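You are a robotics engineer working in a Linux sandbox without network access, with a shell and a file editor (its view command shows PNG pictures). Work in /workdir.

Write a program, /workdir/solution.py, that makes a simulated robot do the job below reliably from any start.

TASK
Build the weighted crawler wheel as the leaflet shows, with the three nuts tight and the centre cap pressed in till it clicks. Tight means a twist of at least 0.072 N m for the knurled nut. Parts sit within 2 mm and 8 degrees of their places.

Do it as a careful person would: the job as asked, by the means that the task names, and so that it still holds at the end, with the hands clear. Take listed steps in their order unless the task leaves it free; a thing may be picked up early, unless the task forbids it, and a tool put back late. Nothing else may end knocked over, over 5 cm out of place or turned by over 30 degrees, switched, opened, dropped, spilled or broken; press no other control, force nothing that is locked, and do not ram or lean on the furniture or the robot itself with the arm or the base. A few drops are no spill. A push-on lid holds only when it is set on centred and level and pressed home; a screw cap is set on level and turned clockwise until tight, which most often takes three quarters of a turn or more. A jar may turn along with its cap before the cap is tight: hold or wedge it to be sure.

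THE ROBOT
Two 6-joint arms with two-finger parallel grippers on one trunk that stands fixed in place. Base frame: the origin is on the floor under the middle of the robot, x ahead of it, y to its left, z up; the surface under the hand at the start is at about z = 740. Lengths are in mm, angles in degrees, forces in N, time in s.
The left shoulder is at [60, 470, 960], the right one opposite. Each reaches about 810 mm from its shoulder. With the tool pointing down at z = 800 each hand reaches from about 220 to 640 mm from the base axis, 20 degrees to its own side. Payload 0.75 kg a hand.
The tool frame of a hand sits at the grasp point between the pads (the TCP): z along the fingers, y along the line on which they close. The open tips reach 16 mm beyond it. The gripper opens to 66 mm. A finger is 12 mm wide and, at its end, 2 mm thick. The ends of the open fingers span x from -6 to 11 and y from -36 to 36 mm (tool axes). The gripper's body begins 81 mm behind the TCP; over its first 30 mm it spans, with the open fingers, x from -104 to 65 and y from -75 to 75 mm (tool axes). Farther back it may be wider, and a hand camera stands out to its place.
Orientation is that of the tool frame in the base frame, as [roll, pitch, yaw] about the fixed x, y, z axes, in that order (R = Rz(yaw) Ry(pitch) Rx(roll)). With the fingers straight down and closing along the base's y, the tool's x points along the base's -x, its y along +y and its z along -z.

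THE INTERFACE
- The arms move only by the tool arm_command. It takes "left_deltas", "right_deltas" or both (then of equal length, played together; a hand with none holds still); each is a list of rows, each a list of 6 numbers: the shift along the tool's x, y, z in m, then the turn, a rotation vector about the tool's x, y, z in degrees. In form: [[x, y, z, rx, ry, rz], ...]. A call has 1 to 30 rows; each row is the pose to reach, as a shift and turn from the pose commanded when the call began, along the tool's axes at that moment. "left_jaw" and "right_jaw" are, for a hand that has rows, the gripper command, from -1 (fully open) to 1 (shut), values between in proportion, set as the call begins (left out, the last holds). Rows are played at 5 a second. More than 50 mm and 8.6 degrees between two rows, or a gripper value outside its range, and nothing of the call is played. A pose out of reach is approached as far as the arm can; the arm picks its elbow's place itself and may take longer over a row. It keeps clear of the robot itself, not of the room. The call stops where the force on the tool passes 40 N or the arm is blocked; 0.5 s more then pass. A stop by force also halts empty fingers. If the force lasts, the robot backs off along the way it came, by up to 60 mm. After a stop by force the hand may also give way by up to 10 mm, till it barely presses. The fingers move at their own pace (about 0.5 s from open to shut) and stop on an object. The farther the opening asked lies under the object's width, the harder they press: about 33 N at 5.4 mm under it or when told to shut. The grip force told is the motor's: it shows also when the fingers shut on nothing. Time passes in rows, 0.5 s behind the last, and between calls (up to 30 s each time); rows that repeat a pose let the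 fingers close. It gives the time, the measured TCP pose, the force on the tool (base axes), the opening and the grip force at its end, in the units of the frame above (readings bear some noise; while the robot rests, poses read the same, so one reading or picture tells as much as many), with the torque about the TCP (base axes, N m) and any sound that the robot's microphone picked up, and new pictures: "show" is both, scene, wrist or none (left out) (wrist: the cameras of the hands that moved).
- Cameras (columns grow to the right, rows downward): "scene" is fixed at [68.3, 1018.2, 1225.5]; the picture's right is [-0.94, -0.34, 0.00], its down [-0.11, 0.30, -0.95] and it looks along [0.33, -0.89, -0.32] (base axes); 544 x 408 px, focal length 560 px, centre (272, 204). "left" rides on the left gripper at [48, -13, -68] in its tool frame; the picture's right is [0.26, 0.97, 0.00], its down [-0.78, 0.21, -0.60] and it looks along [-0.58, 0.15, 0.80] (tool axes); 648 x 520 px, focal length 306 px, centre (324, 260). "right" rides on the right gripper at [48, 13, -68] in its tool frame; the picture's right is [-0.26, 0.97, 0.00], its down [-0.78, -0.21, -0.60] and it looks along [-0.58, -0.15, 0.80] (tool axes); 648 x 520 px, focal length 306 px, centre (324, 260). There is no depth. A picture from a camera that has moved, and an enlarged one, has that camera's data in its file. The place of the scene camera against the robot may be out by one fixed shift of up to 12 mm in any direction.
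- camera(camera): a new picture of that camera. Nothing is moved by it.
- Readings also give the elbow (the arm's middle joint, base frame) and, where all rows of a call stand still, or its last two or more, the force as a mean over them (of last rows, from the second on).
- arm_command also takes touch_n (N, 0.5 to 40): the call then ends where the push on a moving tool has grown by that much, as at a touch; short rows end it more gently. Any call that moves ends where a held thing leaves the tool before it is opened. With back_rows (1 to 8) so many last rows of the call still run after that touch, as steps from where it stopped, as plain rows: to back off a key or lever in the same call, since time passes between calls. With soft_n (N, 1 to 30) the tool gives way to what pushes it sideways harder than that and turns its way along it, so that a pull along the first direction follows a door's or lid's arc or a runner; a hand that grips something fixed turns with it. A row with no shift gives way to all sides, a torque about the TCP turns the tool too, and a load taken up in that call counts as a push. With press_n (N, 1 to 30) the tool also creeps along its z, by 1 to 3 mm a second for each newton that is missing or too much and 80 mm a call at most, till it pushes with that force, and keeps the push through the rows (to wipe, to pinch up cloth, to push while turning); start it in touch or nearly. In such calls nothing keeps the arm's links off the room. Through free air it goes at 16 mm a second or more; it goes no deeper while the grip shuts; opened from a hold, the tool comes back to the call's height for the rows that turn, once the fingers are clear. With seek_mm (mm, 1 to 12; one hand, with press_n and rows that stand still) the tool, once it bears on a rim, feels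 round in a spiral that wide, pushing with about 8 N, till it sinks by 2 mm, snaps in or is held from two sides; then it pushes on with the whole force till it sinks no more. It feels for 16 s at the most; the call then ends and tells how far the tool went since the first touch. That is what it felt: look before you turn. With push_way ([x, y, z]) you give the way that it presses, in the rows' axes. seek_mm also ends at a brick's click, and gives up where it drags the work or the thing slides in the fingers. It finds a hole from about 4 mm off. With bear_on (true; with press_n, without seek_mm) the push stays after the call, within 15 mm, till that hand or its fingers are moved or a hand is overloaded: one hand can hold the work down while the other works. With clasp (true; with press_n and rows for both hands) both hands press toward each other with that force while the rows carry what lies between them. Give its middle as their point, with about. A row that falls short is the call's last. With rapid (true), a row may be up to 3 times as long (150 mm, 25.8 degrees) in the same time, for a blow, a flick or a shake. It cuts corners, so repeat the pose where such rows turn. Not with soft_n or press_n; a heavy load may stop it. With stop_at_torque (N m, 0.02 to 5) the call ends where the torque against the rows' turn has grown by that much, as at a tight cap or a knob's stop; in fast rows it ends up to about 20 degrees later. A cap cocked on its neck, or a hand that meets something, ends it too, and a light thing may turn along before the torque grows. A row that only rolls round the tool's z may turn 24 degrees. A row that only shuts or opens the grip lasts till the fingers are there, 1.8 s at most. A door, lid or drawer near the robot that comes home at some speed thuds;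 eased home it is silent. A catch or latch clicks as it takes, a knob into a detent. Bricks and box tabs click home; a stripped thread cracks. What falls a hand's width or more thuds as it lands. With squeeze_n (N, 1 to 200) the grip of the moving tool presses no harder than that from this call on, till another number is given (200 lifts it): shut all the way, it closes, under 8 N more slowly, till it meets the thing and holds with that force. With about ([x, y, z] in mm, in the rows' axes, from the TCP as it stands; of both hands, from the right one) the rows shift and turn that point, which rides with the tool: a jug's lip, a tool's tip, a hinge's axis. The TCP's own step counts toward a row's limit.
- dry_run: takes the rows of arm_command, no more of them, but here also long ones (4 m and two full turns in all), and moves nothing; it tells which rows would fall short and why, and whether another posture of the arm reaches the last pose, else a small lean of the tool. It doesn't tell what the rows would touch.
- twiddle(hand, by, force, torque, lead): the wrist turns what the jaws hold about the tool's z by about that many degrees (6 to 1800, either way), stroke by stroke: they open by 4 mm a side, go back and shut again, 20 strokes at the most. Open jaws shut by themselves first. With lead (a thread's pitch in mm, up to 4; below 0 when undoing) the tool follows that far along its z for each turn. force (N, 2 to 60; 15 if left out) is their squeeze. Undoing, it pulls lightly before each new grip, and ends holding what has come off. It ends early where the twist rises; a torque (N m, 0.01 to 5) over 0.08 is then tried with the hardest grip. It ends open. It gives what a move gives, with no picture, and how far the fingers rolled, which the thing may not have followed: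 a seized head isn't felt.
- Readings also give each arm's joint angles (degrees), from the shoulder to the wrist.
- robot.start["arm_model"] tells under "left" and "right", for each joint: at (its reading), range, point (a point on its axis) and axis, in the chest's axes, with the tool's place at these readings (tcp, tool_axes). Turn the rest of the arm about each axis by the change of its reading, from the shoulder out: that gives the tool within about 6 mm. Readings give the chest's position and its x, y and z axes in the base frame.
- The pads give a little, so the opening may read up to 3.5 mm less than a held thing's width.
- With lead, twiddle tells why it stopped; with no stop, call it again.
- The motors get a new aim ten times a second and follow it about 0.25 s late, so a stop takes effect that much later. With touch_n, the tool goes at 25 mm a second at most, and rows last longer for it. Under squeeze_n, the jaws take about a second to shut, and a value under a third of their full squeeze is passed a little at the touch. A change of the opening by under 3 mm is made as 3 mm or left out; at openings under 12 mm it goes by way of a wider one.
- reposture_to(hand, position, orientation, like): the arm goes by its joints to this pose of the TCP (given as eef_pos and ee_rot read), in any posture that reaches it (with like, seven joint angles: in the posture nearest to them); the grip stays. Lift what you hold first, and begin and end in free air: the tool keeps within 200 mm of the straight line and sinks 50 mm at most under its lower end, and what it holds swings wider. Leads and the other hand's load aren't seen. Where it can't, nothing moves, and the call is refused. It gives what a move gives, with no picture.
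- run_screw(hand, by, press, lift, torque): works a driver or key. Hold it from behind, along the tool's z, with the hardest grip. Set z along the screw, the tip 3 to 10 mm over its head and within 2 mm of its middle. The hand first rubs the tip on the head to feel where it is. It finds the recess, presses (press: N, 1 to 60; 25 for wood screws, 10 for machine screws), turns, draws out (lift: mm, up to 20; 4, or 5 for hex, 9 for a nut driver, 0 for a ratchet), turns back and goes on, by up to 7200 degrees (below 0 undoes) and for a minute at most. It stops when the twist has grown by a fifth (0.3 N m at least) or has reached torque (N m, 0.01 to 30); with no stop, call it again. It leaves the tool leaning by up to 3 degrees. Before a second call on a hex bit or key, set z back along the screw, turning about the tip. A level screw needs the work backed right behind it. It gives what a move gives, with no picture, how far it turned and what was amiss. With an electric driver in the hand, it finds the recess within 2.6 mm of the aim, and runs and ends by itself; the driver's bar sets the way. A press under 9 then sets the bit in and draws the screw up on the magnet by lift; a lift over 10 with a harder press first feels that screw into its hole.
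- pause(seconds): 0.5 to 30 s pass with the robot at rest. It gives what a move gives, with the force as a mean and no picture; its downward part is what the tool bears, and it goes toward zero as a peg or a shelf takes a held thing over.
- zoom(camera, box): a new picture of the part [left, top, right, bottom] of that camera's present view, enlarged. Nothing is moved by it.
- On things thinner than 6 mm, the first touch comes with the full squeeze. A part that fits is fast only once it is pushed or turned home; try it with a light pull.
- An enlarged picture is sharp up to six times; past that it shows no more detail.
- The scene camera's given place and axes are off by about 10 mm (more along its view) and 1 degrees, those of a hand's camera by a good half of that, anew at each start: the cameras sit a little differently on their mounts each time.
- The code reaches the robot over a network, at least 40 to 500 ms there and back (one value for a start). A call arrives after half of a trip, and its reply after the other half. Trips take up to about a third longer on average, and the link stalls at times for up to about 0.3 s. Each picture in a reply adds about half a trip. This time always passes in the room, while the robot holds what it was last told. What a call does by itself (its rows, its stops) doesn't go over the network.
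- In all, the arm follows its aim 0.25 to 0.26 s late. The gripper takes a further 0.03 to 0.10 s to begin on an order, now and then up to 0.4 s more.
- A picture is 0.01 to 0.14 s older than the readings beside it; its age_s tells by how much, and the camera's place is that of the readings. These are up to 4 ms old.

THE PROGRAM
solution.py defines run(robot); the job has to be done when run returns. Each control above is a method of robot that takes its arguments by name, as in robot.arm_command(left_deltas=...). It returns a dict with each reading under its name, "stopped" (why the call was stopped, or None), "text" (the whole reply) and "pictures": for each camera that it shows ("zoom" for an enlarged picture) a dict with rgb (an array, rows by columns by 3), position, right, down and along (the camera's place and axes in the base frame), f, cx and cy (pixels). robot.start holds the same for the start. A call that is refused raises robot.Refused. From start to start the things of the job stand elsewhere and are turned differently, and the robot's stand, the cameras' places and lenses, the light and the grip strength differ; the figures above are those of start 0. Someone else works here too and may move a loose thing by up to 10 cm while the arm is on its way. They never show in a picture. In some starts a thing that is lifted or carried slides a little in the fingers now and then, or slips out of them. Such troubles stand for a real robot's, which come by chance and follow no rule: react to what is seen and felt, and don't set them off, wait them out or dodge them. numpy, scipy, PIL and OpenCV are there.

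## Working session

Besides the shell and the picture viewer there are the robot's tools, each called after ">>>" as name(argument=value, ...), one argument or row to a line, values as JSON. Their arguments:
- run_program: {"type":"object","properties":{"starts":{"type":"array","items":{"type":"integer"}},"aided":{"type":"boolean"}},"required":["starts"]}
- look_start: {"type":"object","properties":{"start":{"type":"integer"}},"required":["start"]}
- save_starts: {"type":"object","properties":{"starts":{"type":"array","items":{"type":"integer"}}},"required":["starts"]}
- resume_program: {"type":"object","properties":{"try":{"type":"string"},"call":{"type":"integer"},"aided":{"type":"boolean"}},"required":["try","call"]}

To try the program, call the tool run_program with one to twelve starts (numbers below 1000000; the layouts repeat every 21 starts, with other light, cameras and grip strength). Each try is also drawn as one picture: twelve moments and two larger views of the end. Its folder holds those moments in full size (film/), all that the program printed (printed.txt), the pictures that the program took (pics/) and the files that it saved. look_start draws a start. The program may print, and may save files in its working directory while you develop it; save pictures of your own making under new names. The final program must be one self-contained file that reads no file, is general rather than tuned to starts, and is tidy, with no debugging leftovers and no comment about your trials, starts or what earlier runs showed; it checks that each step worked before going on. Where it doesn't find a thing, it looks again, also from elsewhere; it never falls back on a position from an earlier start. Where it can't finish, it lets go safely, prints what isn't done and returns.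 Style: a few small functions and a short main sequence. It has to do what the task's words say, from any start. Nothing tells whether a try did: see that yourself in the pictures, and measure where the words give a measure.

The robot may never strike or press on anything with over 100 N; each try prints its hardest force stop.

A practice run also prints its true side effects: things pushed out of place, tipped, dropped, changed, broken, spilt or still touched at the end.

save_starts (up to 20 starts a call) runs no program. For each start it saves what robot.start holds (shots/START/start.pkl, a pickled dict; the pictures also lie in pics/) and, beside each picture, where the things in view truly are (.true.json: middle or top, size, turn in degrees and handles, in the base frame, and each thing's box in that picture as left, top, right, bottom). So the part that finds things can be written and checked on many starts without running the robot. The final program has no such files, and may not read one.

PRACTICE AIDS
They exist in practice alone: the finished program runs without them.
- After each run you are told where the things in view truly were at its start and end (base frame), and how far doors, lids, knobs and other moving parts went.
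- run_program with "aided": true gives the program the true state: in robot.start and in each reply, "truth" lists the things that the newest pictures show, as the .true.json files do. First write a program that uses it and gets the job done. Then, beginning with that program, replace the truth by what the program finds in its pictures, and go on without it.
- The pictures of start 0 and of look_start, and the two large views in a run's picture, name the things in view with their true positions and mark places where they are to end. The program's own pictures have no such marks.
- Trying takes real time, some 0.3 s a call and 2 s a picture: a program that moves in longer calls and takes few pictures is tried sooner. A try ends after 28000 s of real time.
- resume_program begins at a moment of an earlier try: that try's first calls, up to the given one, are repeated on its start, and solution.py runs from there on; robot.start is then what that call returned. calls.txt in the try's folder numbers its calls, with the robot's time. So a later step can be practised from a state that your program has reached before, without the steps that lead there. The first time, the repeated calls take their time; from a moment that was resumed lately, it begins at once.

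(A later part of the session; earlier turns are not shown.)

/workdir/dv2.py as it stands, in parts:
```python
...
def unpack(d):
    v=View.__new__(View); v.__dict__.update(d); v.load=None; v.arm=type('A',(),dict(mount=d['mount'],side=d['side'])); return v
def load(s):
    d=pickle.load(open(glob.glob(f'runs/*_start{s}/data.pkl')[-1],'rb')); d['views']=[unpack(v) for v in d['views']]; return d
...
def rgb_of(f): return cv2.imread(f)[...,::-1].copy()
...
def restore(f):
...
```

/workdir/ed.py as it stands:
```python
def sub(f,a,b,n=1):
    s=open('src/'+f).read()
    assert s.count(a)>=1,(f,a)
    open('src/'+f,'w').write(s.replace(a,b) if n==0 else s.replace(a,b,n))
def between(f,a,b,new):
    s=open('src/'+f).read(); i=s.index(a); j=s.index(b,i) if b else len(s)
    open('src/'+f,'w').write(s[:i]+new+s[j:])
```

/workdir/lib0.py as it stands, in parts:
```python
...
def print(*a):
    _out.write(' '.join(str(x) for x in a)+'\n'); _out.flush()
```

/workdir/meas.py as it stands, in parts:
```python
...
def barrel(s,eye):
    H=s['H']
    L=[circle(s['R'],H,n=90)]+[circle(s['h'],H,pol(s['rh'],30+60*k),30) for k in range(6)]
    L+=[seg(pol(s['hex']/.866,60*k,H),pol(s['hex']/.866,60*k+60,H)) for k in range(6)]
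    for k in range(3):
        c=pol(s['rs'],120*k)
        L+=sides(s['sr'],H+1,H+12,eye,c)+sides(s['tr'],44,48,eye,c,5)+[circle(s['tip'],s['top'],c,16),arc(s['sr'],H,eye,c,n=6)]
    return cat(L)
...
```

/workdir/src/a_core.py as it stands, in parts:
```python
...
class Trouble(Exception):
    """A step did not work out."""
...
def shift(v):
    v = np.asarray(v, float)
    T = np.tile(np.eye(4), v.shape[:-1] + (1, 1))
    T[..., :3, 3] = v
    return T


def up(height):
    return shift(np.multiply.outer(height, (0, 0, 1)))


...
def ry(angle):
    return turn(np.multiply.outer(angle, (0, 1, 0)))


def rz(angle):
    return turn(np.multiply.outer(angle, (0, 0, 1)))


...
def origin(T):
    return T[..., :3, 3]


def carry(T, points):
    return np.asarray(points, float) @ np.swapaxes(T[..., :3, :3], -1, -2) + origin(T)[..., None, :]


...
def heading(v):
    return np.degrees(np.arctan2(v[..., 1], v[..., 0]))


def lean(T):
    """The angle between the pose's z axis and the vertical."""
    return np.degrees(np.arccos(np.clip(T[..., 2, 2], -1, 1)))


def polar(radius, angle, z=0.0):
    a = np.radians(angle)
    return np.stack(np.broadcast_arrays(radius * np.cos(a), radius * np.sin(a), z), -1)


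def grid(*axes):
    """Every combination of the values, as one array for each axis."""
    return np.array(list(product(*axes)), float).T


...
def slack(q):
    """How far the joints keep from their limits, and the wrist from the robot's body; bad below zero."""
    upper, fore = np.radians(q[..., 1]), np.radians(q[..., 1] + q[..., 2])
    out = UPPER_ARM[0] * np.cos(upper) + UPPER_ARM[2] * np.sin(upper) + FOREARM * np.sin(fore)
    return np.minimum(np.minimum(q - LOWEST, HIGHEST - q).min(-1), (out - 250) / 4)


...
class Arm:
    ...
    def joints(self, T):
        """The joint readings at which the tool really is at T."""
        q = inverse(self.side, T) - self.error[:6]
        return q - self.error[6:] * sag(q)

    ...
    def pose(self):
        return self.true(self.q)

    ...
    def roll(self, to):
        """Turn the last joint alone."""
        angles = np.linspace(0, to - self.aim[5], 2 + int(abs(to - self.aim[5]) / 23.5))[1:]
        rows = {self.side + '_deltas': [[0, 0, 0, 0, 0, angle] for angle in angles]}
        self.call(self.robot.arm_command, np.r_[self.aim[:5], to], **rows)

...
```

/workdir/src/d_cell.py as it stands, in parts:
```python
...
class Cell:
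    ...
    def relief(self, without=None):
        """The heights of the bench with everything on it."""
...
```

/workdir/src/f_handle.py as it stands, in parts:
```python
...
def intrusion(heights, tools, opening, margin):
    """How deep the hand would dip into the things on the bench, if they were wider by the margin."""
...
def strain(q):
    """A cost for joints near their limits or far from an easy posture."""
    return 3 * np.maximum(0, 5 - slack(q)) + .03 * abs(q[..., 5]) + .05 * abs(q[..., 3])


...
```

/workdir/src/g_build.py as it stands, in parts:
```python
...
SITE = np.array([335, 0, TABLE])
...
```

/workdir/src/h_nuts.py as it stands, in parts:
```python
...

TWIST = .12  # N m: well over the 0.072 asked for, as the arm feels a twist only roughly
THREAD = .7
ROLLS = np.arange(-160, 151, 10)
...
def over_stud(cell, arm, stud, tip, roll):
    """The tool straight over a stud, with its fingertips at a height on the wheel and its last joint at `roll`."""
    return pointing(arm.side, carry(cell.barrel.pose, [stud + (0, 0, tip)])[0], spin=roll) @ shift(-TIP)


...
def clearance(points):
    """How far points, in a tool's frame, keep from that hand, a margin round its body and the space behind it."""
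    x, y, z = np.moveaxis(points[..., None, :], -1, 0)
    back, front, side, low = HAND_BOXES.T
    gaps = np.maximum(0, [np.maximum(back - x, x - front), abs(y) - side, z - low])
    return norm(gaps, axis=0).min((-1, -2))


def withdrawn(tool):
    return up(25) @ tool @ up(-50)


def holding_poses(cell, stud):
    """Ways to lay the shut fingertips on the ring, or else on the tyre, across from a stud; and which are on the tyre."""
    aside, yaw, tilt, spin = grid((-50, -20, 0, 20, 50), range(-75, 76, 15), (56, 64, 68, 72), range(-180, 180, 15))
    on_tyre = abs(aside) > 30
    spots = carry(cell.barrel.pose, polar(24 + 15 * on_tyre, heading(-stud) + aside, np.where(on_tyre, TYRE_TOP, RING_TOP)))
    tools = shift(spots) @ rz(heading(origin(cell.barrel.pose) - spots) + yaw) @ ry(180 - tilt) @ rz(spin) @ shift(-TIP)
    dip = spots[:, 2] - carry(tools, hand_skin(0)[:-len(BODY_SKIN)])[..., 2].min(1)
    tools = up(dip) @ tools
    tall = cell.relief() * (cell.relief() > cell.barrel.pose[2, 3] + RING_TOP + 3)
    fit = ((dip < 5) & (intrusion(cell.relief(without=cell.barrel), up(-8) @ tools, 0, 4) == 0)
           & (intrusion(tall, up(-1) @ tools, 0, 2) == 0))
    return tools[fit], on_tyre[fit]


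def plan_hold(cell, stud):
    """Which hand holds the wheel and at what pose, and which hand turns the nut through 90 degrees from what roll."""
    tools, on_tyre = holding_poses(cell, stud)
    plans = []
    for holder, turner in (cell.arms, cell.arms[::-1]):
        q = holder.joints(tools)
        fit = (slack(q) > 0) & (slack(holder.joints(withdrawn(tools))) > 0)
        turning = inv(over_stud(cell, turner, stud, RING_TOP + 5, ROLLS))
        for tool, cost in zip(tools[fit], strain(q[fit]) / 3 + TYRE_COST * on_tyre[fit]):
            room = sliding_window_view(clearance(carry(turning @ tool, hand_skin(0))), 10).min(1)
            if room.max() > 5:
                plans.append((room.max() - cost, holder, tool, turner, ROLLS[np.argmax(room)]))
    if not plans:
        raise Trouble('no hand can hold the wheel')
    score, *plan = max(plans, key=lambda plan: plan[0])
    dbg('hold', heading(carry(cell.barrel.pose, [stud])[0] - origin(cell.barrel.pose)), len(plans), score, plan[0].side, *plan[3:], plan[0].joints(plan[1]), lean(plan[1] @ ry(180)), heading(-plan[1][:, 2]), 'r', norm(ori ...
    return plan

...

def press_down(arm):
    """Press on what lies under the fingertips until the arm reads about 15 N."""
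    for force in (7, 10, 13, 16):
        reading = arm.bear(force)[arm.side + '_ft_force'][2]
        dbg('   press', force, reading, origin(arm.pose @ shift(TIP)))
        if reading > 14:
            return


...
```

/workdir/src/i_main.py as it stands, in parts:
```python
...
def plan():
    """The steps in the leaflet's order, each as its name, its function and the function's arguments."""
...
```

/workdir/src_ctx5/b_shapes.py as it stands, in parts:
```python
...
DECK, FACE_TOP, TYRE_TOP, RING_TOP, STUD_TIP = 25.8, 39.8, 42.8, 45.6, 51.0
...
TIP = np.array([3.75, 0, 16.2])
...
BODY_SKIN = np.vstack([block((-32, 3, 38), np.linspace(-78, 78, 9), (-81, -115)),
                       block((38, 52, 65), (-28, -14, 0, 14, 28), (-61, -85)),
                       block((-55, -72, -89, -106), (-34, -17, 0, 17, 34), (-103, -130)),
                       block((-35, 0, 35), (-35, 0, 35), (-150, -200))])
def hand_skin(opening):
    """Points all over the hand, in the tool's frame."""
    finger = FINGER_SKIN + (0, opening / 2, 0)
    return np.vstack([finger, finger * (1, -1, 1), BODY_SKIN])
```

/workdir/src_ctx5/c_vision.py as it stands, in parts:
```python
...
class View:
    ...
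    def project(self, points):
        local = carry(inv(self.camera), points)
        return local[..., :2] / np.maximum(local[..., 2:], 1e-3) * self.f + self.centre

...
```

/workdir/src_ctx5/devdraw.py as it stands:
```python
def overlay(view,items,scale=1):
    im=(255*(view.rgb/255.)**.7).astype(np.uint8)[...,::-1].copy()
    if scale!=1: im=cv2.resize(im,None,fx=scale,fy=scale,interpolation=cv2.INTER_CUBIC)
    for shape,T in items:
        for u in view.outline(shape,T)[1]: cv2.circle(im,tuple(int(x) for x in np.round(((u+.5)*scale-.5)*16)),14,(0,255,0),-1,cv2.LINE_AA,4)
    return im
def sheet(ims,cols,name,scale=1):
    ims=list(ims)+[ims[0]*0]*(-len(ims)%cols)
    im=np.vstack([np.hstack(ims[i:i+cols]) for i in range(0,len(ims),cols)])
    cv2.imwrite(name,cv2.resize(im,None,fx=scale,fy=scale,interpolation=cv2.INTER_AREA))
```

```bash
cd /workdir; grep -E '^\[' runs/033*/dbg.txt | grep -vE '#|descend|   wheel' | cut -c1-200 | head -110
```

```text
[388 856s c1]    TRUTH ([335.0, 3.0, 765.0], -47.0, 0, [(795.0, 295)])
[391 872s c1]    stroke 8.30 False 240.62 11.80 [ 1.99 -0.04 50.73] [6.5, -10.6, 12.0]
[394 877s c2]    TRUTH ([335.0, 3.0, 765.0], -47.0, 0, [(795.0, 53)])
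[397 890s c2]    stroke 8.30 False 240.66 11.20 [ 1.67 -0.06 50.28] [1.7, -1.2, 10.0]
[400 896s c2]    TRUTH ([334.0, 4.0, 765.0], -46.0, 0, [(794.0, 166)])
[403 910s c2]    stroke 8.30 False 240.50 11.20 [ 1.34  0.52 48.84] [0.9, -1.7, 8.8]
[406 916s c3]    TRUTH ([334.0, 4.0, 765.0], -46.0, 0, [(794.0, 300)])
[409 929s c3]    stroke 8.30 False 240.66 11.20 [ 2.61 -0.88 48.9 ] [3.1, -2.7, 8.6]
[412 935s c3]    TRUTH ([334.0, 4.0, 765.0], -45.0, 0, [(794.0, 74)])
[418 956s c3]    stroke 8.30 False 240.49 11.20 [ 1.67  0.19 48.08] [-4.6, 6.5, 8.9]
[421 962s c4]    TRUTH ([334.0, 5.0, 765.0], -45.0, 0, [(793.0, 209)])
[424 976s c4]    stroke 8.30 False 240.14 11.20 [ 1.94 -1.16 49.25] [0.3, -1.2, 10.2]
[427 981s c4]    TRUTH ([334.0, 5.0, 765.0], -46.0, 0, [(793.0, 345)])
[430 994s c4]    stroke 8.30 False 240.21 11.20 [ 2.22 -0.79 48.63] [-3.1, 6.4, 9.5]
[433 1000s c5]    TRUTH ([334.0, 5.0, 765.0], -46.0, 0, [(792.0, 120)])
[437 1016s c5]    stroke 8.30 False 240.10 11.20 [ 1.9  -0.17 50.67] [2.3, -5.8, 11.2]
[440 1024s c5] ==== checkpoint s15 1023.50
[440 1024s c6] hold 43.97 25 13.89 right -160 [  38.78   44.11  112.14  116.26   60.57 -160.03] 72.00 -86.49 r 39.01
[447 1052s c6]    press 7 8.10 [335.61 -34.93 787.01]
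[448 1055s c6]    press 10 13.80 [337.77 -36.62 786.42]
[449 1058s c6]    press 13 16.80 [343.   -41.48 784.73]
[450 1058s c7]    TRUTH ([335.0, 4.0, 768.0], -46.0, 5, [(795.0, 255)]) NEXT 0.04
[453 1075s c7]    stroke 3 False 89.62 11.20 [ 2.84  2.55 47.37] [2.7, -1.7, 9.0]
[456 1080s c7]    TRUTH ([335.0, 4.0, 768.0], -47.0, 5, [(795.0, 173)]) NEXT 0.04
[459 1098s c7]    stroke 3 False 89.50 11.20 [ 4.3   2.74 45.87] [5.0, -6.8, 13.0]
[462 1102s c8]    TRUTH ([336.0, 6.0, 768.0], -49.0, 5, [(795.0, 86)]) NEXT 0.04
[466 1116s c8]    stroke 3 True 22.17 11.20 [ 3.78  2.81 47.97] [4.3, -6.0, 1.0]
[469 1121s c8]    press 7 6.00 [333.84 -52.29 760.15]
[470 1124s c8]    press 10 15.40 [333.85 -52.23 759.91]
[471 1124s c8]    TRUTH ([336.0, 10.0, 765.0], -52.0, 0, [(791.0, 67)]) NEXT 0.06
[474 1133s c8]    stroke 3 True 16.04 11.80 [ 0.39 -0.31 49.77] [4.4, -5.4, 2.6]
[477 1139s c8]    press 7 8.30 [334.37 -52.21 760.13]
[478 1142s c8]    press 10 15.30 [335.05 -52.24 759.8 ]
[479 1142s c8]    TRUTH ([336.0, 10.0, 765.0], -53.0, 0, [(791.0, 54)]) NEXT 0.08
[483 1156s c8]    stroke 3 True 25.78 11.20 [-0.46  0.04 50.34] [3.2, -6.0, 1.6]
[486 1162s c8]    press 7 11.10 [335.37 -52.23 759.9 ]
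[487 1165s c8]    press 10 13.80 [336.1  -52.43 759.8 ]
[488 1168s c8]    press 13 19.90 [336.71 -52.37 759.16]
[489 1168s c9]    TRUTH ([335.0, 10.0, 765.0], -54.0, 0, [(791.0, 27)]) NEXT 0.10
[492 1177s c9]    stroke 3 True 21.04 11.20 [ 0.96  1.57 50.29] [3.7, -7.2, 2.2]
[495 1183s c9]    press 7 7.00 [337.53 -52.47 759.26]
[496 1186s c9]    press 10 16.10 [337.23 -52.59 759.13]
[497 1186s c9]    TRUTH ([335.0, 10.0, 765.0], -55.0, 0, [(791.0, 27)]) NEXT 0.12
[500 1196s c9]    stroke 3 True 24.07 11.20 [ 0.56  0.37 50.32] [4.3, -5.6, 1.8]
[503 1202s c9]    press 7 8.30 [337.95 -52.65 759.48]
[504 1205s c9]    press 10 13.40 [338.9  -52.67 759.35]
[505 1208s c9]    press 13 15.70 [339.33 -52.71 758.81]
[506 1208s c10]    TRUTH ([335.0, 11.0, 765.0], -56.0, 0, [(791.0, 26)]) NEXT 0.12
[509 1219s c10]    stroke 3 True 31.73 11.20 [ 0.89  1.99 49.52] [4.4, -7.0, 1.6]
[512 1225s c10]    press 7 10.80 [339.84 -52.42 758.59]
[513 1228s c10]    press 10 12.70 [340.13 -52.48 757.84]
[514 1231s c10]    press 13 17.50 [340.73 -52.77 757.84]
[515 1231s c10]    TRUTH ([332.0, 12.0, 765.0], -60.0, 0, [(791.0, 21)]) NEXT 0.15
[519 1250s c10]    stroke 3 False 89.33 11.20 [-0.73  0.99 48.2 ] [6.2, -10.1, 10.9]
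[522 1254s c10]    TRUTH ([328.0, 30.0, 765.0], -107.0, 0, [(791.0, 15)]) NEXT 0.15
[525 1272s c11]    stroke 3 False 88.87 11.50 [-1.34  2.63 50.91] [4.7, -9.1, 13.3]
[528 1277s c11]    TRUTH ([353.0, 48.0, 765.0], 171.0, 0, [(791.0, 10)]) NEXT 0.18
[531 1292s c11]    stroke 3 False 89.79 11.20 [ 0.64  2.91 46.5 ] [-5.5, 9.2, 7.8]
[534 1296s c11]    TRUTH ([359.0, 48.0, 765.0], 160.0, 0, [(791.0, 8)]) NEXT 0.18
[537 1305s c11]    stroke 3 True 10.45 11.20 [ 0.05  1.54 50.56] [3.3, -6.2, 2.7]
[539 1309s c11]    TIGHT
[540 1309s c12]    TRUTH ([359.0, 48.0, 765.0], 158.0, 0, [(791.0, 8)])
[544 1320s c12] ==== checkpoint s16 1319.80
[544 1320s c12] grip for knurled nut right -25.12 direct True tilt 0.00 [ 32.11  16.37 139.23  -0.2   24.79  30.6 ]
[549 1335s c12]    observe knurled nut right 0.75 0.75 [ 279.73 -329.09  743.09] [ 0.41 -0.59 -0.49] 6.05 T [279.0, -330.0, 745.0] d2 tilt 0 yaw -46.0
[549 1335s c12] grip for knurled nut right -31.28 direct True tilt 0.00 [ 31.96  16.48 139.21  -0.2   24.69  30.16]
[552 1343s c12]    shut 11.80
[553 1346s c12]    seat 6.98 7.01
[556 1359s c13]    grip 0.74 11.80 [ 6.7   0.16 17.25] [ 1.95  0.13 -2.06] [-0.34  1.46  0.01]
[558 1359s c14] !!!! TROUBLE the wheel is not where it was Traceback (most recent call last):
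[558 1359s c14] put [428. -72. 740.] 0.00 [  46.92   52.55   64.9     1.4    64.04 -137.85]
[560 1364s c14]    grip 0.69 11.80 [ 6.75  0.31 15.34] [ 0.05  0.16 -1.91] [ 0.49 -5.63  0.05]
[561 1368s c14]    down [1.1  1.24 3.54]
[562 1370s c14]    opened 19.90
[568 1390s c15] grip for knurled nut right -36.35 direct True tilt 0.00 [ -5.21  27.14 115.27  -0.2   38.12 112.88]
[572 1408s c15]    observe knurled nut right 0.92 0.92 [ 436.93 -500.16  743.66] [ 4.52 -1.35 -4.33] 1.42 T [436.0, -503.0, 745.0] d3 tilt 0 yaw 152.0
[572 1408s c15] grip for knurled nut right -39.72 direct True tilt 0.00 [ -5.36  28.34 114.15  -0.2   38.03 112.82]
[576 1417s c15]    shut 11.80
[577 1420s c15] !!!! TROUBLE the wheel is out of reach Traceback (most recent call last):
[577 1420s c16] put [ 380. -300.  740.] 0.00 [ 27.06  26.15 117.9   -0.39  36.34 102.44]
[579 1424s c16]    grip 0.79 11.80 [ 4.7  -0.04 18.35] [ 0.03  0.01 -1.36] [ 0.14  0.03 -0.  ]
[580 1428s c16]    down [ 2.15  0.32 -0.7 ]
[581 1430s c16]    opened 19.90
[585 1441s c16] grip for knurled nut right -42.43 direct True tilt 0.00 [ 27.6   27.19 116.17  -0.2   37.16  -2.22]
[588 1449s c16]    observe knurled nut right 0.94 0.94 [ 382.18 -300.26  744.64] [ 0.04 -0.56 -0.16] 2.19 T [382.0, -302.0, 745.0] d2 tilt 0 yaw -164.0
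[588 1449s c17] grip for knurled nut right -43.47 direct True tilt 0.00 [ 27.54  27.19 116.22  -0.2   37.1   -4.25]
[591 1456s c17]    shut 11.20
[592 1459s c17] !!!! TROUBLE the wheel is out of reach Traceback (most recent call last):
[592 1459s c17] put [ 380. -288.  740.] 0.00 [ 29.37  27.39 115.32  -0.23  37.69  -2.03]
[594 1461s c17]    grip 0.77 11.20 [ 3.63 -0.01 19.65] [-0.4  -0.03 -0.26] [-0.03 -0.91 -0.  ]
[595 1465s c17]    down [ 0.87 -0.27 -0.56]
[596 1467s c17]    opened 20.20
[600 1476s c17] grip for knurled nut right -36.01 direct True tilt 0.00 [  29.76   27.02  116.46   -0.2    37.03 -121.43]
[604 1491s c18]    observe knurled nut right 0.86 0.86 [ 381.99 -287.63  744.15] [ 1.14  0.66 -0.79] 2.45 T [382.0, -290.0, 745.0] d3 tilt 0 yaw -170.0
[604 1491s c18] grip for knurled nut right -39.48 direct True tilt 0.00 [  29.76   27.3   116.16   -0.2    37.06 -122.06]
[607 1498s c18]    shut 11.80
[608 1501s c18] !!!! TROUBLE the wheel is out of reach Traceback (most recent call last):
[608 1501s c18] put [ 380. -288.  740.] 0.00 [  29.79   26.96  116.44   -0.25   37.21 -121.58]
[610 1503s c18]    grip 0.73 11.80 [ 6.79  0.75 14.11] [ 3.7   0.77 -4.99] [-2.02  3.08  0.16]
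[611 1507s c18]    down [0.77 1.18 1.61]
[612 1510s c18]    opened 19.60
[617 1528s c19] grip for knurled nut right -39.22 direct True tilt 0.00 [ 28.96  27.19 115.43  -0.2   37.9   57.57]
[620 1538s c19]    observe knurled nut right 0.85 0.85 [ 378.89 -284.69  743.45] [-1.85  2.14 -3.66] 6.72 T [378.0, -287.0, 745.0] d3 tilt 0 yaw -177.0
[620 1538s c19] grip for knurled nut right -41.14 direct True tilt 0.00 [ 29.39  27.7  115.55  -0.2   37.27  57.45]
[623 1545s c19]    shut 11.50
[624 1548s c19] !!!! TROUBLE the wheel is out of reach Traceback (most recent call last):
[624 1548s c19] put [ 380. -276.  740.] 0.00 [ 30.46  28.17 114.15  -0.12  38.35  57.38]
[626 1550s c19]    grip 0.79 11.50 [ 4.75  0.   16.17] [ 1.19 -0.04 -2.35] [ 0.15 -0.54  0.  ]
[627 1554s c19]    down [-0.5  -0.35 -0.63]
[628 1557s c19]    opened 20.40
```

```bash
cd /workdir && python - <<'E'
exec(open('ed.py').read())
between('h_nuts.py','def holding_poses','def press_down','''def holding_poses(cell, stud):
    """Ways to lay the shut fingertips on the ring across from a stud."""
    aside, yaw, tilt, spin = grid((-20, -10, 0, 10, 20), range(-75, 76, 15), (56, 64, 68, 72), range(-180, 180, 15))
    spots = carry(cell.barrel.pose, polar(24, heading(-stud) + aside, RING_TOP))
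    tools = shift(spots) @ rz(heading(origin(cell.barrel.pose) - spots) + yaw) @ ry(180 - tilt) @ rz(spin) @ shift(-TIP)
    dip = spots[:, 2] - carry(tools, hand_skin(0)[:-len(BODY_SKIN)])[..., 2].min(1)
    tools = up(dip) @ tools
    tall = cell.relief() * (cell.relief() > cell.barrel.pose[2, 3] + RING_TOP + 3)
    return tools[(dip < 5) & (intrusion(cell.relief(without=cell.barrel), up(-8) @ tools, 0, 4) == 0)
                 & (intrusion(tall, up(-1) @ tools, 0, 2) == 0)]


def plan_hold(cell, stud):
    """Which hand holds the wheel and at what pose, and which hand turns the nut through 90 degrees from what roll."""
    tools, plans = holding_poses(cell, stud), []
    for holder, turner in (cell.arms, cell.arms[::-1]):
        q = holder.joints(tools)
        fit = (slack(q) > 0) & (slack(holder.joints(withdrawn(tools))) > 0)
        turning = over_stud(cell, turner, stud, RING_TOP + 5, ROLLS)
        for tool, cost in zip(tools[fit], strain(q[fit]) / 3):
            room = sliding_window_view(clearance(carry(inv(turning) @ tool, hand_skin(0))), 10).min(1)
            if room.max() > 3 and slack(turner.joints(turning)).max() > -1:
                plans.append((room.max() - cost, holder, tool, turner, ROLLS[np.argmax(room)]))
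    if not plans:
        raise Trouble('no hand can hold the wheel')
    score, *plan = max(plans, key=lambda plan: plan[0])
    dbg('hold', heading(carry(cell.barrel.pose, [stud])[0] - origin(cell.barrel.pose)), len(plans), score, plan[0].side, *plan[3:], plan[0].joints(plan[1]), lean(plan[1] @ ry(180)), heading(-plan[1][:, 2]), 'r', norm(origin(inv(cell.barrel.pose) @ plan[1] @ shift(TIP))[:2]))
    return plan


''')
sub('h_nuts.py','TWIST = .12','TWIST = .13')
E
cat > q13.py <<'E'
exec(open('dv2.py').read())
def dbg(*a): print(*[('%.1f'%x if isinstance(x,float) else x) for x in a])
for ck in ('runs/030_start118/ck_*_s16.txt','runs/030_start105/ck_*_s14.txt'):
  c=restore(ck)
  stud=c.fitted[-1][1][:3,3]*(1,1,0)
  for yaw in range(0,181,15):
    c.barrel.pose=shift(SITE)@rz(yaw-heading(stud)); t=time.time()
    try: plan_hold(c,stud)
    except Trouble as e: print(yaw,e)
  print(time.time()-t)
E
python q13.py
```

```text
0 no hand can hold the wheel
15 no hand can hold the wheel
30 no hand can hold the wheel
hold 45.0 10 8.4 right -160 [  38.71   43.74  111.68  121.79   60.95 -153.02] 72.0 -85.0 r 24.0
hold 60.0 28 14.2 right -160 [  37.9    44.01  110.89  120.68   61.02 -152.3 ] 72.0 -85.0 r 24.0
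hold 75.0 56 14.5 right -160 [  36.28   45.39  106.87  112.71   62.76 -148.24] 72.0 -80.0 r 24.0
hold 90.0 88 15.0 right -160 [  35.     46.99  102.42  105.36   65.03 -144.29] 72.0 -75.0 r 24.0
hold 105.0 109 15.4 right -160 [  32.84   58.72   73.58   78.69   83.12 -127.83] 72.0 -50.0 r 24.0
hold 120.0 108 15.3 right -160 [  32.8    55.81   80.34   82.72   78.71 -130.72] 72.0 -55.0 r 24.0
hold 135.0 95 15.7 right 60 [  32.96   60.74   69.     78.4    83.78 -125.3 ] 72.0 -50.0 r 24.0
hold 150.0 58 15.3 right 60 [  32.81   59.72   71.3    78.49   83.51 -126.59] 72.0 -50.0 r 24.0
hold 165.0 27 14.8 right 60 [  32.96   60.74   69.     78.4    83.78 -125.3 ] 72.0 -50.0 r 24.0
hold -180.0 14 9.2 left -160 [-36.15  61.62  66.95 -72.49  81.19 129.09] 72.0 50.0 r 24.0
1.1323597431182861
0 no hand can hold the wheel
15 no hand can hold the wheel
hold 30.0 2 1.0 right -160 [  41.56   43.93  111.95  117.37   59.93 -159.9 ] 72.0 -85.0 r 24.0
hold 45.0 10 8.4 right -160 [  40.63   44.06  111.53  116.28   60.14 -159.42] 72.0 -85.0 r 24.0
hold 60.0 31 14.2 right -160 [  39.82   44.32  110.75  115.17   60.21 -158.69] 72.0 -85.0 r 24.0
hold 75.0 60 14.6 right -160 [  38.2    45.7   106.74  107.22   61.95 -154.63] 72.0 -80.0 r 24.0
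hold 90.0 90 15.0 right -160 [  36.92   47.3   102.29   99.89   64.21 -150.69] 72.0 -75.0 r 24.0
hold 105.0 107 15.4 right -160 [  34.76   59.02   73.5    73.3    82.25 -134.22] 72.0 -50.0 r 24.0
hold 120.0 106 15.3 right -160 [  34.72   56.11   80.26   77.32   77.85 -137.12] 72.0 -55.0 r 24.0
hold 135.0 94 15.7 right 60 [  34.88   61.03   68.93   73.03   82.9  -131.7 ] 72.0 -50.0 r 24.0
hold 150.0 58 15.3 right 60 [  34.73   60.01   71.23   73.11   82.64 -132.99] 72.0 -50.0 r 24.0
hold 165.0 26 14.9 right 60 [  34.88   61.03   68.93   73.03   82.9  -131.7 ] 72.0 -50.0 r 24.0
hold 180.0 7 8.8 right 60 [  35.19   62.     66.76   73.06   83.02 -130.46] 72.0 -50.0 r 24.0
1.2164912223815918
```

```bash
cd /workdir && cat > q19.py <<'E'
exec(open('dv2.py').read())
for d in sorted(glob.glob('runs/030_*')):
    out=[]
    for s in (3,10,13,14,15,17,19):
        f=glob.glob(f'{d}/ck_*_s{s}.txt')
        if f:
            c=restore(f[0]); out.append('%d:(%.0f,%.0f,%.0f)'%(s,*origin(c.barrel.pose)[:2],heading(c.barrel.pose[:,0])%120))
    print(d[-3:],*out)
E
python q19.py
```

```text
105 3:(336,2,44) 10:(334,7,45) 13:(333,6,45) 14:(334,5,43) 15:(333,7,48) 17:(329,17,29) 19:(325,21,19)
106 3:(333,-1,45) 10:(330,-1,42) 13:(330,-0,42) 14:(330,-1,43)
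107 3:(336,1,44) 10:(335,5,44) 13:(333,3,44) 14:(335,2,44) 15:(349,14,34) 17:(353,16,28) 19:(354,17,27)
108 3:(335,-1,45) 10:(330,-0,49) 13:(330,-1,50) 14:(331,-1,51)
109 3:(338,-0,61)
110 3:(335,-1,45)
113 3:(334,0,45) 10:(333,6,47) 13:(331,7,45) 14:(332,8,42) 15:(331,10,41) 17:(332,10,39) 19:(332,12,41)
117 3:(338,1,74) 10:(339,7,72) 13:(337,6,70) 14:(336,7,67) 15:(340,7,62) 17:(340,9,56) 19:(347,13,68)
118 3:(334,0,44) 10:(334,7,45) 13:(332,3,45) 14:(333,3,47) 15:(339,4,36) 17:(342,3,37) 19:(340,-0,28)
120 3:(335,1,60) 10:(337,-0,59) 13:(336,-0,59) 14:(336,0,57) 15:(340,-1,48) 17:(337,1,50) 19:(343,4,54)
122 3:(335,0,45) 10:(337,-0,46) 13:(335,-3,46) 14:(335,-4,45) 15:(344,1,64)
124 3:(335,-1,60) 10:(330,5,61) 13:(332,7,63) 14:(327,6,68) 15:(332,1,71) 17:(343,-1,50)
```

```bash
cd /workdir && for s in 106 118 122 124; do echo == $s; grep -E '^\[' runs/030_start$s/dbg.txt | grep -E 'observe knurled|sits knurled|grip for knurled|put|TROUBLE' | awk -F'[][ ]' '$2>330' | sed 's/Traceback.*//; s/knurled nut//' | cut -c1-175 | head -34; done
```

```text
== 106
[344 697s c35] grip for  right 375.12 direct False tilt 9.62 [   1.31   65.29   41.4   -12.18   76.82 -153.17]
[346 703s c36]    observe  right 0.57 0.82 [ 624.75 -498.23  730.31] [-14.13   6.62  -7.36] 108.03 T [630.0, -500.0, 746.0] d17 tilt 90 yaw -13.0
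[346 703s c36] grip for  right 276.34 direct False tilt 14.31 [   3.71   60.82   52.59  -18.04   69.13 -162.53]
[353 722s c36] put [ 481.5  -455.82  746.5 ] 90.00 [ 3.13 44.88 80.21 -2.7  77.46  1.02]
[358 736s c37] grip for  right 231.99 direct False tilt 15.15 [  3.05  28.55 117.14  -2.73  19.69   1.1 ]
[360 740s c37]    observe  right 0.83 0.83 [ 480.29 -454.88  748.17] [3.45 1.7  3.88] 88.22 T [481.0, -454.0, 746.0] d2 tilt 90 yaw -179.0
[360 740s c37] grip for  right 90.91 direct False tilt 43.22 [-16.7   44.59  96.51  43.9   64.54  42.9 ]
[362 746s c37]    observe  right 0.85 0.85 [ 481.79 -454.61  748.09] [ 1.51  0.27 -0.08] 89.12 T [481.0, -454.0, 746.0] d2 tilt 90 yaw -179.0
[362 746s c37] grip for  right 88.81 direct False tilt 44.12 [-16.74  45.62  94.82  43.49  66.34  42.42]
[366 756s c37] put [ 476. -468.  740.] 0.00 [ 16.17  53.7   76.02 -32.94  86.64 147.63]
[371 770s c38] grip for  right -31.07 direct True tilt 0.00 [  1.4   33.24 103.95  -2.69  43.35   0.97]
[373 776s c38]    observe  right 0.90 0.90 [ 477.24 -468.54  746.8 ] [ 0.31  0.02 -0.25] 3.95 T [476.0, -468.0, 745.0] d2 tilt 0 yaw 128.0
[373 776s c38] grip for  right -35.49 direct True tilt 0.00 [  1.4   33.32 103.87  -2.69  43.36   1.23]
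[389 810s c39]    sits  0.79 0.11 739.60 0.49 T [304.0, 6.0, 795.0] d4 tilt 0 yaw -161.0
[479 1029s c41]    sits  0.86 0.36 740.05 0.54 T [298.0, -1.0, 791.0] d3 tilt 0 yaw -85.0
[479 1029s c41] !!!! TROUBLE a nut is not tight yet 
[503 1093s c43]    sits  0.80 0.29 740.34 0.21 T [295.0, 1.0, 791.0] d3 tilt 0 yaw -86.0
[503 1093s c43] !!!! TROUBLE a nut is not tight yet 
[527 1163s c45]    sits  0.75 0.37 739.73 0.59 T [293.0, 6.0, 791.0] d4 tilt 0 yaw -101.0
[527 1163s c45] !!!! TROUBLE a nut is not tight yet 
[553 1234s c47]    sits  0.74 0.33 740.12 0.26 T [291.0, 6.0, 791.0] d4 tilt 0 yaw -101.0
[553 1234s c47] !!!! TROUBLE a nut is not tight yet 
[578 1301s c49]    sits  0.71 0.18 739.84 0.47 T [288.0, 4.0, 791.0] d4 tilt 0 yaw -100.0
[578 1301s c49] !!!! TROUBLE a nut is not tight yet 
[609 1398s c52]    sits  0.69 1.37 739.70 0.13 T [290.0, -10.0, 791.0] d4 tilt 0 yaw -88.0
[611 1405s c52]    sits  0.81 0.06 739.37 0.28 T [290.0, -10.0, 791.0] d4 tilt 0 yaw -88.0
[611 1405s c52] !!!! TROUBLE a nut is not tight yet 
== 118
[331 607s c32] put [356. 144. 740.] 0.00 [-41.71  29.6  116.13 -48.36  18.91  81.79]
[363 675s c35] put [ 308. -180.  740.] 0.00 [37.34 37.39 93.54 31.03 64.2  54.65]
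[403 749s c38] grip for  right -33.96 direct True tilt 0.00 [11.05 48.01 71.78  5.41 61.7   2.56]
[405 753s c39]    observe  right 0.92 0.92 [ 569.4  -350.35  749.68] [ 0.27 -0.14 -1.93] 0.43 T [566.0, -351.0, 752.0] d4 tilt 0 yaw 153.0
[405 753s c39] grip for  right -35.39 direct True tilt 0.00 [11.03 48.26 71.7   5.41 61.53  2.54]
[423 789s c40]    sits  0.77 0.77 742.63 0.37 T [349.0, 20.0, 796.0] d2 tilt 0 yaw -127.0
[484 947s c41]    sits  0.90 0.34 740.53 0.22 T [355.0, 19.0, 792.0] d1 tilt 0 yaw -81.0
[484 947s c41] !!!! TROUBLE a nut is not tight yet 
[528 1060s c43]    sits  0.94 0.43 741.19 0.26 T [358.0, 18.0, 791.0] d2 tilt 0 yaw 157.0
[529 1062s c43] grip for  right 93.20 direct False tilt 44.26 [ 50.4   31.66 127.79 -99.85  36.83 156.1 ]
[532 1073s c43]    observe  right 0.83 0.83 [ 397.18 -221.47  744.11] [-0.42  0.89 -1.71] 89.61 T [395.0, -222.0, 746.0] d3 tilt 90 yaw -90.0
[532 1073s c43] grip for  right 88.39 direct False tilt 44.61 [  50.55   32.09  127.92 -101.27   37.18  157.32]
[537 1084s c43] put [ 320. -240.  740.] 0.00 [43.96 51.99 79.5  -2.04 94.28 -3.22]
[542 1098s c44] grip for  right -35.59 direct True tilt 0.00 [ 39.39  24.42 121.05   5.41  35.82 109.44]
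[545 1105s c44]    observe  right 0.92 0.92 [ 319.85 -238.98  743.81] [-0.29  0.23 -1.55] 1.75 T [318.0, -238.0, 745.0] d2 tilt 0 yaw -56.0
[545 1105s c44] grip for  right -39.38 direct True tilt 0.00 [ 39.45  24.66 121.06   5.41  35.55 120.96]
[562 1145s c45]    sits  0.89 0.07 741.34 0.66 T [317.0, 14.0, 795.0] d2 tilt 0 yaw 119.0
[605 1268s c47]    sits  0.81 0.66 740.44 0.60 T [321.0, 12.0, 793.0] d2 tilt 0 yaw 172.0
[606 1270s c47] grip for  right -36.10 direct True tilt 0.00 [ 19.15  39.14  88.91   5.41  53.38 114.71]
[609 1280s c47]    observe  right 0.73 0.73 [ 499.01 -297.79  752.46] [-0.25  0.65 -1.72] 9.98 T [496.0, -298.0, 752.0] d3 tilt 0 yaw 173.0
[609 1280s c47] grip for  right -39.62 direct True tilt 0.00 [ 19.23  39.35  88.91   5.41  53.17 115.91]
[629 1327s c48]    sits  0.89 0.30 739.57 0.51 T [342.0, -22.0, 795.0] d1 tilt 0 yaw -14.0
[678 1489s c50]    sits  0.86 0.10 741.42 0.36 T [342.0, -23.0, 791.0] d1 tilt 0 yaw 35.0
[678 1489s c50] !!!! TROUBLE a nut is not tight yet 
[711 1580s c53]    sits  0.73 0.25 741.48 0.31 T [340.0, -23.0, 791.0] d2 tilt 0 yaw 20.0
[719 1600s c53] !!!! TROUBLE there is no room to put the centre cap down 
[719 1600s c53] !!!! TROUBLE there is no room to put the centre cap down 
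[719 1600s c53] !!!! TROUBLE there is no room to put the centre cap down 
[719 1600s c53] !!!! TROUBLE there is no room to put the centre cap down 
[719 1600s c54] !!!! TROUBLE there is no room to put the centre cap down 
[719 1600s c54] !!!! TROUBLE there is no room to put the centre cap down 
== 122
[367 774s c38] !!!! TROUBLE no brass slug is to be seen 
[411 875s c43] put [464.  48. 740.] 0.00 [-54.77  56.01  60.93  28.57  59.14 105.75]
[442 945s c45] !!!! TROUBLE the right arm was stopped (stopped in row 7 (right hand): the held thing left the tool; the commanded pose is now the measured one) 
[483 1030s c48] grip for  left -41.34 direct True tilt 0.00 [-50.11  42.54  85.52   6.15  54.3    3.61]
[487 1039s c48]    observe  left 0.83 0.83 [380.75 107.01 746.19] [ 0.58 -0.89  0.52] 2.33 T [374.0, 111.0, 745.0] d8 tilt 0 yaw 38.0
[487 1039s c48] grip for  left -43.35 direct True tilt 0.00 [-50.12  42.64  85.19   6.15  54.53   0.34]
[502 1070s c49]    sits  0.87 0.60 739.84 0.39 T [336.0, -22.0, 795.0] d7 tilt 0 yaw 41.0
[551 1236s c51]    sits  0.88 0.60 740.47 0.15 T [341.0, -21.0, 791.0] d7 tilt 0 yaw 113.0
[551 1236s c51] !!!! TROUBLE a nut is not tight yet 
[575 1299s c53]    sits  0.93 0.64 740.26 0.17 T [346.0, -16.0, 791.0] d7 tilt 0 yaw 119.0
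[575 1299s c53] !!!! TROUBLE a nut is not tight yet 
[606 1378s c55]    sits  0.80 0.55 740.27 0.38 T [351.0, -14.0, 791.0] d7 tilt 0 yaw 120.0
[606 1378s c55] !!!! TROUBLE a nut is not tight yet 
[636 1458s c57]    sits  0.95 0.59 740.00 0.23 T [351.0, -14.0, 791.0] d7 tilt 0 yaw 110.0
[637 1460s c57] grip for  right -40.87 direct True tilt 0.00 [  9.8   54.54  60.33  -1.82  65.8  -49.93]
[639 1464s c57]    observe  right 0.87 0.87 [ 604.4  -386.87  746.49] [ 0.5   0.55 -1.59] 2.26 T [603.0, -382.0, 745.0] d5 tilt 0 yaw -39.0
[639 1464s c57] grip for  right -41.48 direct True tilt 0.00 [  9.85  54.83  60.06  -1.82  65.77 -49.81]
[656 1501s c58]    sits  0.97 0.82 740.17 0.66 T [349.0, 26.0, 795.0] d8 tilt 0 yaw -16.0
[692 1624s c60]    sits  0.73 0.88 740.16 0.39 T [356.0, 25.0, 792.0] d8 tilt 0 yaw -131.0
[692 1624s c60] !!!! TROUBLE a nut is not tight yet 
[733 1744s c63]    sits  0.80 0.52 739.99 0.21 T [357.0, 27.0, 791.0] d9 tilt 0 yaw 22.0
[733 1744s c63] !!!! TROUBLE a nut is not tight yet 
[763 1827s c65]    sits  0.80 0.48 740.18 0.31 T [357.0, 27.0, 791.0] d9 tilt 0 yaw 21.0
[763 1827s c65] !!!! TROUBLE a nut is not tight yet 
[787 1897s c67]    sits  0.73 0.44 739.87 0.16 T [358.0, 33.0, 791.0] d8 tilt 0 yaw 25.0
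[787 1897s c67] !!!! TROUBLE a nut is not tight yet 
[817 1980s c69]    sits  0.72 0.48 740.02 0.34 T [358.0, 40.0, 791.0] d9 tilt 0 yaw 29.0
[817 1980s c69] !!!! TROUBLE a nut is not tight yet 
[842 2049s c71]    sits  0.77 0.49 740.07 0.24 T [355.0, 42.0, 791.0] d9 tilt 0 yaw 32.0
[842 2049s c71] !!!! TROUBLE a nut is not tight yet 
== 124
[344 657s c33] grip for  right 100.82 direct False tilt 39.61 [ 61.26  41.79 101.26 -66.55  42.8  -59.84]
[347 667s c33]    observe  right 0.77 0.77 [ 405.74 -123.51  734.58] [  1.58  -2.18 -10.02] 88.87 T [402.0, -122.0, 746.0] d12 tilt 90 yaw 82.0
[347 667s c33] grip for  right 269.95 direct False tilt 15.04 [ 51.09  41.6   91.41 -20.87  41.29 -18.47]
[349 671s c34]    observe  right 0.60 0.60 [ 406.37 -118.76  731.69] [ 0.63  4.75 -2.89] 93.80 T [402.0, -122.0, 746.0] d15 tilt 90 yaw 82.0
[349 671s c34] grip for  right 105.87 direct False tilt 38.80 [ 61.28  44.34  98.39 -63.96  43.84 -60.07]
[351 677s c35]    observe  right 0.68 0.68 [ 406.03 -122.64  732.55] [-0.34 -3.87  0.86] 96.27 T [402.0, -122.0, 746.0] d14 tilt 90 yaw 82.0
[351 677s c35] grip for  right 270.88 direct False tilt 14.98 [ 50.46  41.02  93.25 -20.29  38.75 -23.12]
[353 682s c36]    observe  right 0.59 0.70 [ 408.37 -115.83  729.97] [ 2.34  6.8  -2.59] 71.81 T [402.0, -122.0, 746.0] d18 tilt 90 yaw 82.0
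[353 682s c36] grip for  right 111.65 direct False tilt 21.45 [ 54.21  54.51  67.28 -21.98  70.86 -13.73]
[355 686s c37]    observe  right 0.63 0.63 [ 407.18 -122.81  724.89] [-1.19 -6.98 -5.07] 94.40 T [402.0, -122.0, 746.0] d22 tilt 90 yaw 82.0
[355 686s c37] grip for  right 269.65 direct False tilt 15.62 [ 49.54  41.    95.49 -19.27  33.71 -23.93]
[355 686s c37] !!!! TROUBLE the  is not where it was 
[358 695s c38] grip for  right -36.29 direct True tilt 0.00 [ 23.44  33.81 101.45  -1.44  46.29 111.43]
[361 704s c38]    observe  right 0.88 0.88 [ 447.97 -303.74  752.41] [-1.95  0.11  1.27] 2.98 T [446.0, -304.0, 752.0] d2 tilt 0 yaw -150.0
[361 704s c38] grip for  right -39.73 direct True tilt 0.00 [ 23.56  33.41 101.91  -1.44  46.23 111.6 ]
[381 754s c39]    sits  0.83 0.60 738.55 0.21 T [340.0, -14.0, 795.0] d2 tilt 0 yaw 22.0
[431 885s c41]    sits  0.87 0.97 740.28 0.57 T [346.0, -15.0, 793.0] d3 tilt 0 yaw -28.0
[431 885s c41] !!!! TROUBLE a nut is not tight yet 
[477 1013s c43]    sits  0.94 0.18 739.84 0.13 T [345.0, -16.0, 791.0] d2 tilt 0 yaw 89.0
[478 1014s c43] grip for  right -41.51 direct True tilt 0.00 [19.07 36.21 96.23 -1.44 49.1   1.71]
[480 1020s c44]    observe  right 0.69 0.91 [ 477.77 -327.24  752.47] [-1.91  0.7  -0.05] 2.65 T [476.0, -328.0, 752.0] d2 tilt 0 yaw -37.0
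[480 1020s c44] grip for  right -43.52 direct True tilt 0.00 [19.23 36.   96.67 -1.44 48.87  2.31]
[496 1054s c45]    sits  0.90 0.40 740.48 0.44 T [339.0, 22.0, 795.0] d2 tilt 0 yaw 28.0
[543 1201s c47]    sits  0.83 0.41 740.64 0.39 T [345.0, 21.0, 791.0] d3 tilt 0 yaw 89.0
[543 1201s c47] !!!! TROUBLE a nut is not tight yet 
[568 1273s c48]    sits  0.89 0.43 740.63 0.37 T [350.0, 18.0, 791.0] d3 tilt 0 yaw 55.0
[568 1273s c48] !!!! TROUBLE a nut is not tight yet 
[593 1344s c50]    sits  0.93 0.36 740.52 0.30 T [355.0, 19.0, 791.0] d3 tilt 0 yaw 50.0
[593 1344s c50] !!!! TROUBLE a nut is not tight yet 
[624 1425s c52]    sits  0.87 0.44 740.51 0.38 T [356.0, 18.0, 791.0] d3 tilt 0 yaw 48.0
[629 1437s c53]    observe  right 0.76 0.76 [ 403.24 -126.14  745.18] [-0.04 -1.54 -3.32] 94.25 T [402.0, -122.0, 746.0] d4 tilt 90 yaw 82.0
[630 1437s c54]    observe  right 0.60 -0.60 [445.76 141.62 749.36] [-3.82 13.17  0.86] 104.48 T [356.0, 18.0, 791.0] d158 tilt 0 yaw 48.0
[631 1437s c55]    observe  right 0.61 -0.71 [451.37 191.56 745.95] [ 1.8  16.32 -2.55] 139.89 T [356.0, 18.0, 791.0] d203 tilt 0 yaw 48.0
[632 1437s c56]    observe  right 0.51 -0.51 [496.29 134.01 752.87] [-0.31  5.35  4.37] 3.46 T [356.0, 18.0, 791.0] d186 tilt 0 yaw 48.0
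```

```bash
cd /workdir && cat q16.py q17.py q15.py
```

```text
exec(open('dv2.py').read())
import re,sys
rows=[]
for run in sorted(glob.glob('runs/030_start*')+glob.glob('runs/029_start*')):
    run=run[5:]; F=picture_files(run); S={d['n']:d for d in shots(run) if d['items'][0][0]=='NUT'}
    for l in open(f'runs/{run}/dbg.txt'):
        m=re.match(r'\[(\d+) .*observe knurled nut (\w+) (\S+) (\S+) \[(.*?)\] \[(.*?)\] (\S+) T \[(.*?)\] d(\d+) tilt (\S+)',l)
        if m and int(m[1]) in S:
            n=int(m[1]); mid=np.array(m[5].split(),float); prev=mid-np.array(m[6].split(),float); tr=np.array(m[8].split(','),float)
            rows.append(dict(run=run,n=n,f=F[n],d=S[n],prev=prev,truth=tr,dist=int(m[9]),tilt=float(m[10]),old=float(m[4]),oldlean=float(m[7]),oldmid=mid))
pickle.dump(rows,open('nutrows.pkl','wb'))
print(len(rows),sum(r['dist']<25 for r in rows),sum(r['dist']<25 and r['tilt']>45 for r in rows))
exec(open('dv2.py').read())
import sys
rows=pickle.load(open('nutrows.pkl','rb'))
def smooth(view,point,mm):
    k=2*int(mm/2*view.f/norm(point-origin(view.camera)))+1
    view.rgb=cv2.morphologyEx(view.rgb,cv2.MORPH_OPEN,cv2.getStructuringElement(cv2.MORPH_ELLIPSE,(k,k)))
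for mm in map(float,sys.argv[1:]):
    R=[];ims=[]
    for r in rows:
        if r['dist']>=25 and abs(r['old'])<.62: continue
        if r['dist']<25 and r['tilt']<45 and r['n']%3: continue
        v=unpack(r['d']); v.rgb=rgb_of(r['f']); mid=r['prev'].copy(); mid[2]=np.clip(mid[2],744,762)
        if mm: smooth(v,mid,mm)
        T,s=locate(v,NUT,guesses(NUTS,mid,True),14,RESTING); m=origin(T@shift(NUT.middle))
        R.append((r['dist']<25,r['tilt'],s,m[2]-r['truth'][2],lean(T)-r['tilt'],heading(T[:,2])))
        if r['dist']<25 and r['tilt']>45: 
            u=v.project(m[None])[0].astype(int); h=int(14*v.f/norm(m-origin(v.camera))); im=np.pad(overlay(v,[(NUT,T)]),((h,h),(h,h),(0,0)))[u[1]:u[1]+2*h,u[0]:u[0]+2*h]
            im=cv2.resize(im,(130,130),interpolation=cv2.INTER_AREA); cv2.putText(im,'%s %.2f %d %d'%(r['run'][-3:],s,m[2]-r['truth'][2],heading(T[:,2])),(1,10),0,.36,(255,0,255)); ims.append(im)
    R=np.array(R)
    for name,k in (('lying',(R[:,0]>0)&(R[:,1]>45)),('standing',(R[:,0]>0)&(R[:,1]<45))):
        print(mm,name,k.sum(),'score',np.percentile(R[k,2],[0,5,25,50]),'|dz|',np.percentile(abs(R[k,3]),[50,75,90,100]),'|dlean|',np.percentile(abs(R[k,4]),[50,90,100]))
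    print(mm,'false',(R[:,0]==0).sum(),np.sort(R[R[:,0]==0,2])[-8:])
    sheet(ims[:70],10,'v/a.png')
exec(open('dv2.py').read())
c=restore('runs/030_start110/ck_*_s9.txt'); p=Part(SLUGS,shift((464.6,72.2,745.5))@rz(-44.6)@ry(-90)@shift(-SLUG.middle)); a=c.arms[0]; heights=c.relief(without=p)
tools=p.pose@SLUGS.grips; q=a.joints(tools); k=np.flatnonzero((abs(tools[:,2,1])<.1)&(tools[:,2,2]<-.55)&(SLUGS.costs<150))
print(np.c_[lean(tools[k]@ry(180)),q[k],slack(q[k]),SLUGS.costs[k],intrusion(heights,tools[k],20,2)][2::3])
print([(p.kind.name,p.middle.round()) for p in c.loose])
for kind in (SLUGS,HUBS,NUTS,CAPS):
    P=np.round(np.degrees(np.arctan2(kind.grips[:,0,2],-kind.grips[:,2,2])))[:72*3].reshape(72,3); C=kind.costs[:72*3].reshape(72,3)
    print(kind.name,[(P[C[:,b]<150,b].min(),P[C[:,b]<150,b].max()) for b in range(3)])
```

```bash
cd /workdir && cat > q20.py <<'E'
exec(open('dv2.py').read())
rows=pickle.load(open('nutrows.pkl','rb')); ims=[]
L=[r for r in rows if r['dist']<25 and r['tilt']>45]; print(len(L))
for r in L[::2][:32]:
    v=unpack(r['d']); v.rgb=rgb_of(r['f']); m=r['oldmid']
    u=v.project(m[None])[0].astype(int); h=int(13*v.f/norm(r['truth']-origin(v.camera))); im=np.pad(overlay(v,[]),((h,h),(h,h),(0,0)))[u[1]:u[1]+2*h,u[0]:u[0]+2*h]
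    im=cv2.resize(im,(170,170),interpolation=cv2.INTER_AREA); cv2.putText(im,'%s %.2f d%d z%d'%(r['run'][-3:],r['old'],norm(r['truth']-origin(v.camera)),m[2]-r['truth'][2]),(1,10),0,.4,(255,0,255)); ims.append(im)
sheet(ims,8,'v/a.png')
E
python q20.py
```

```text
48
```

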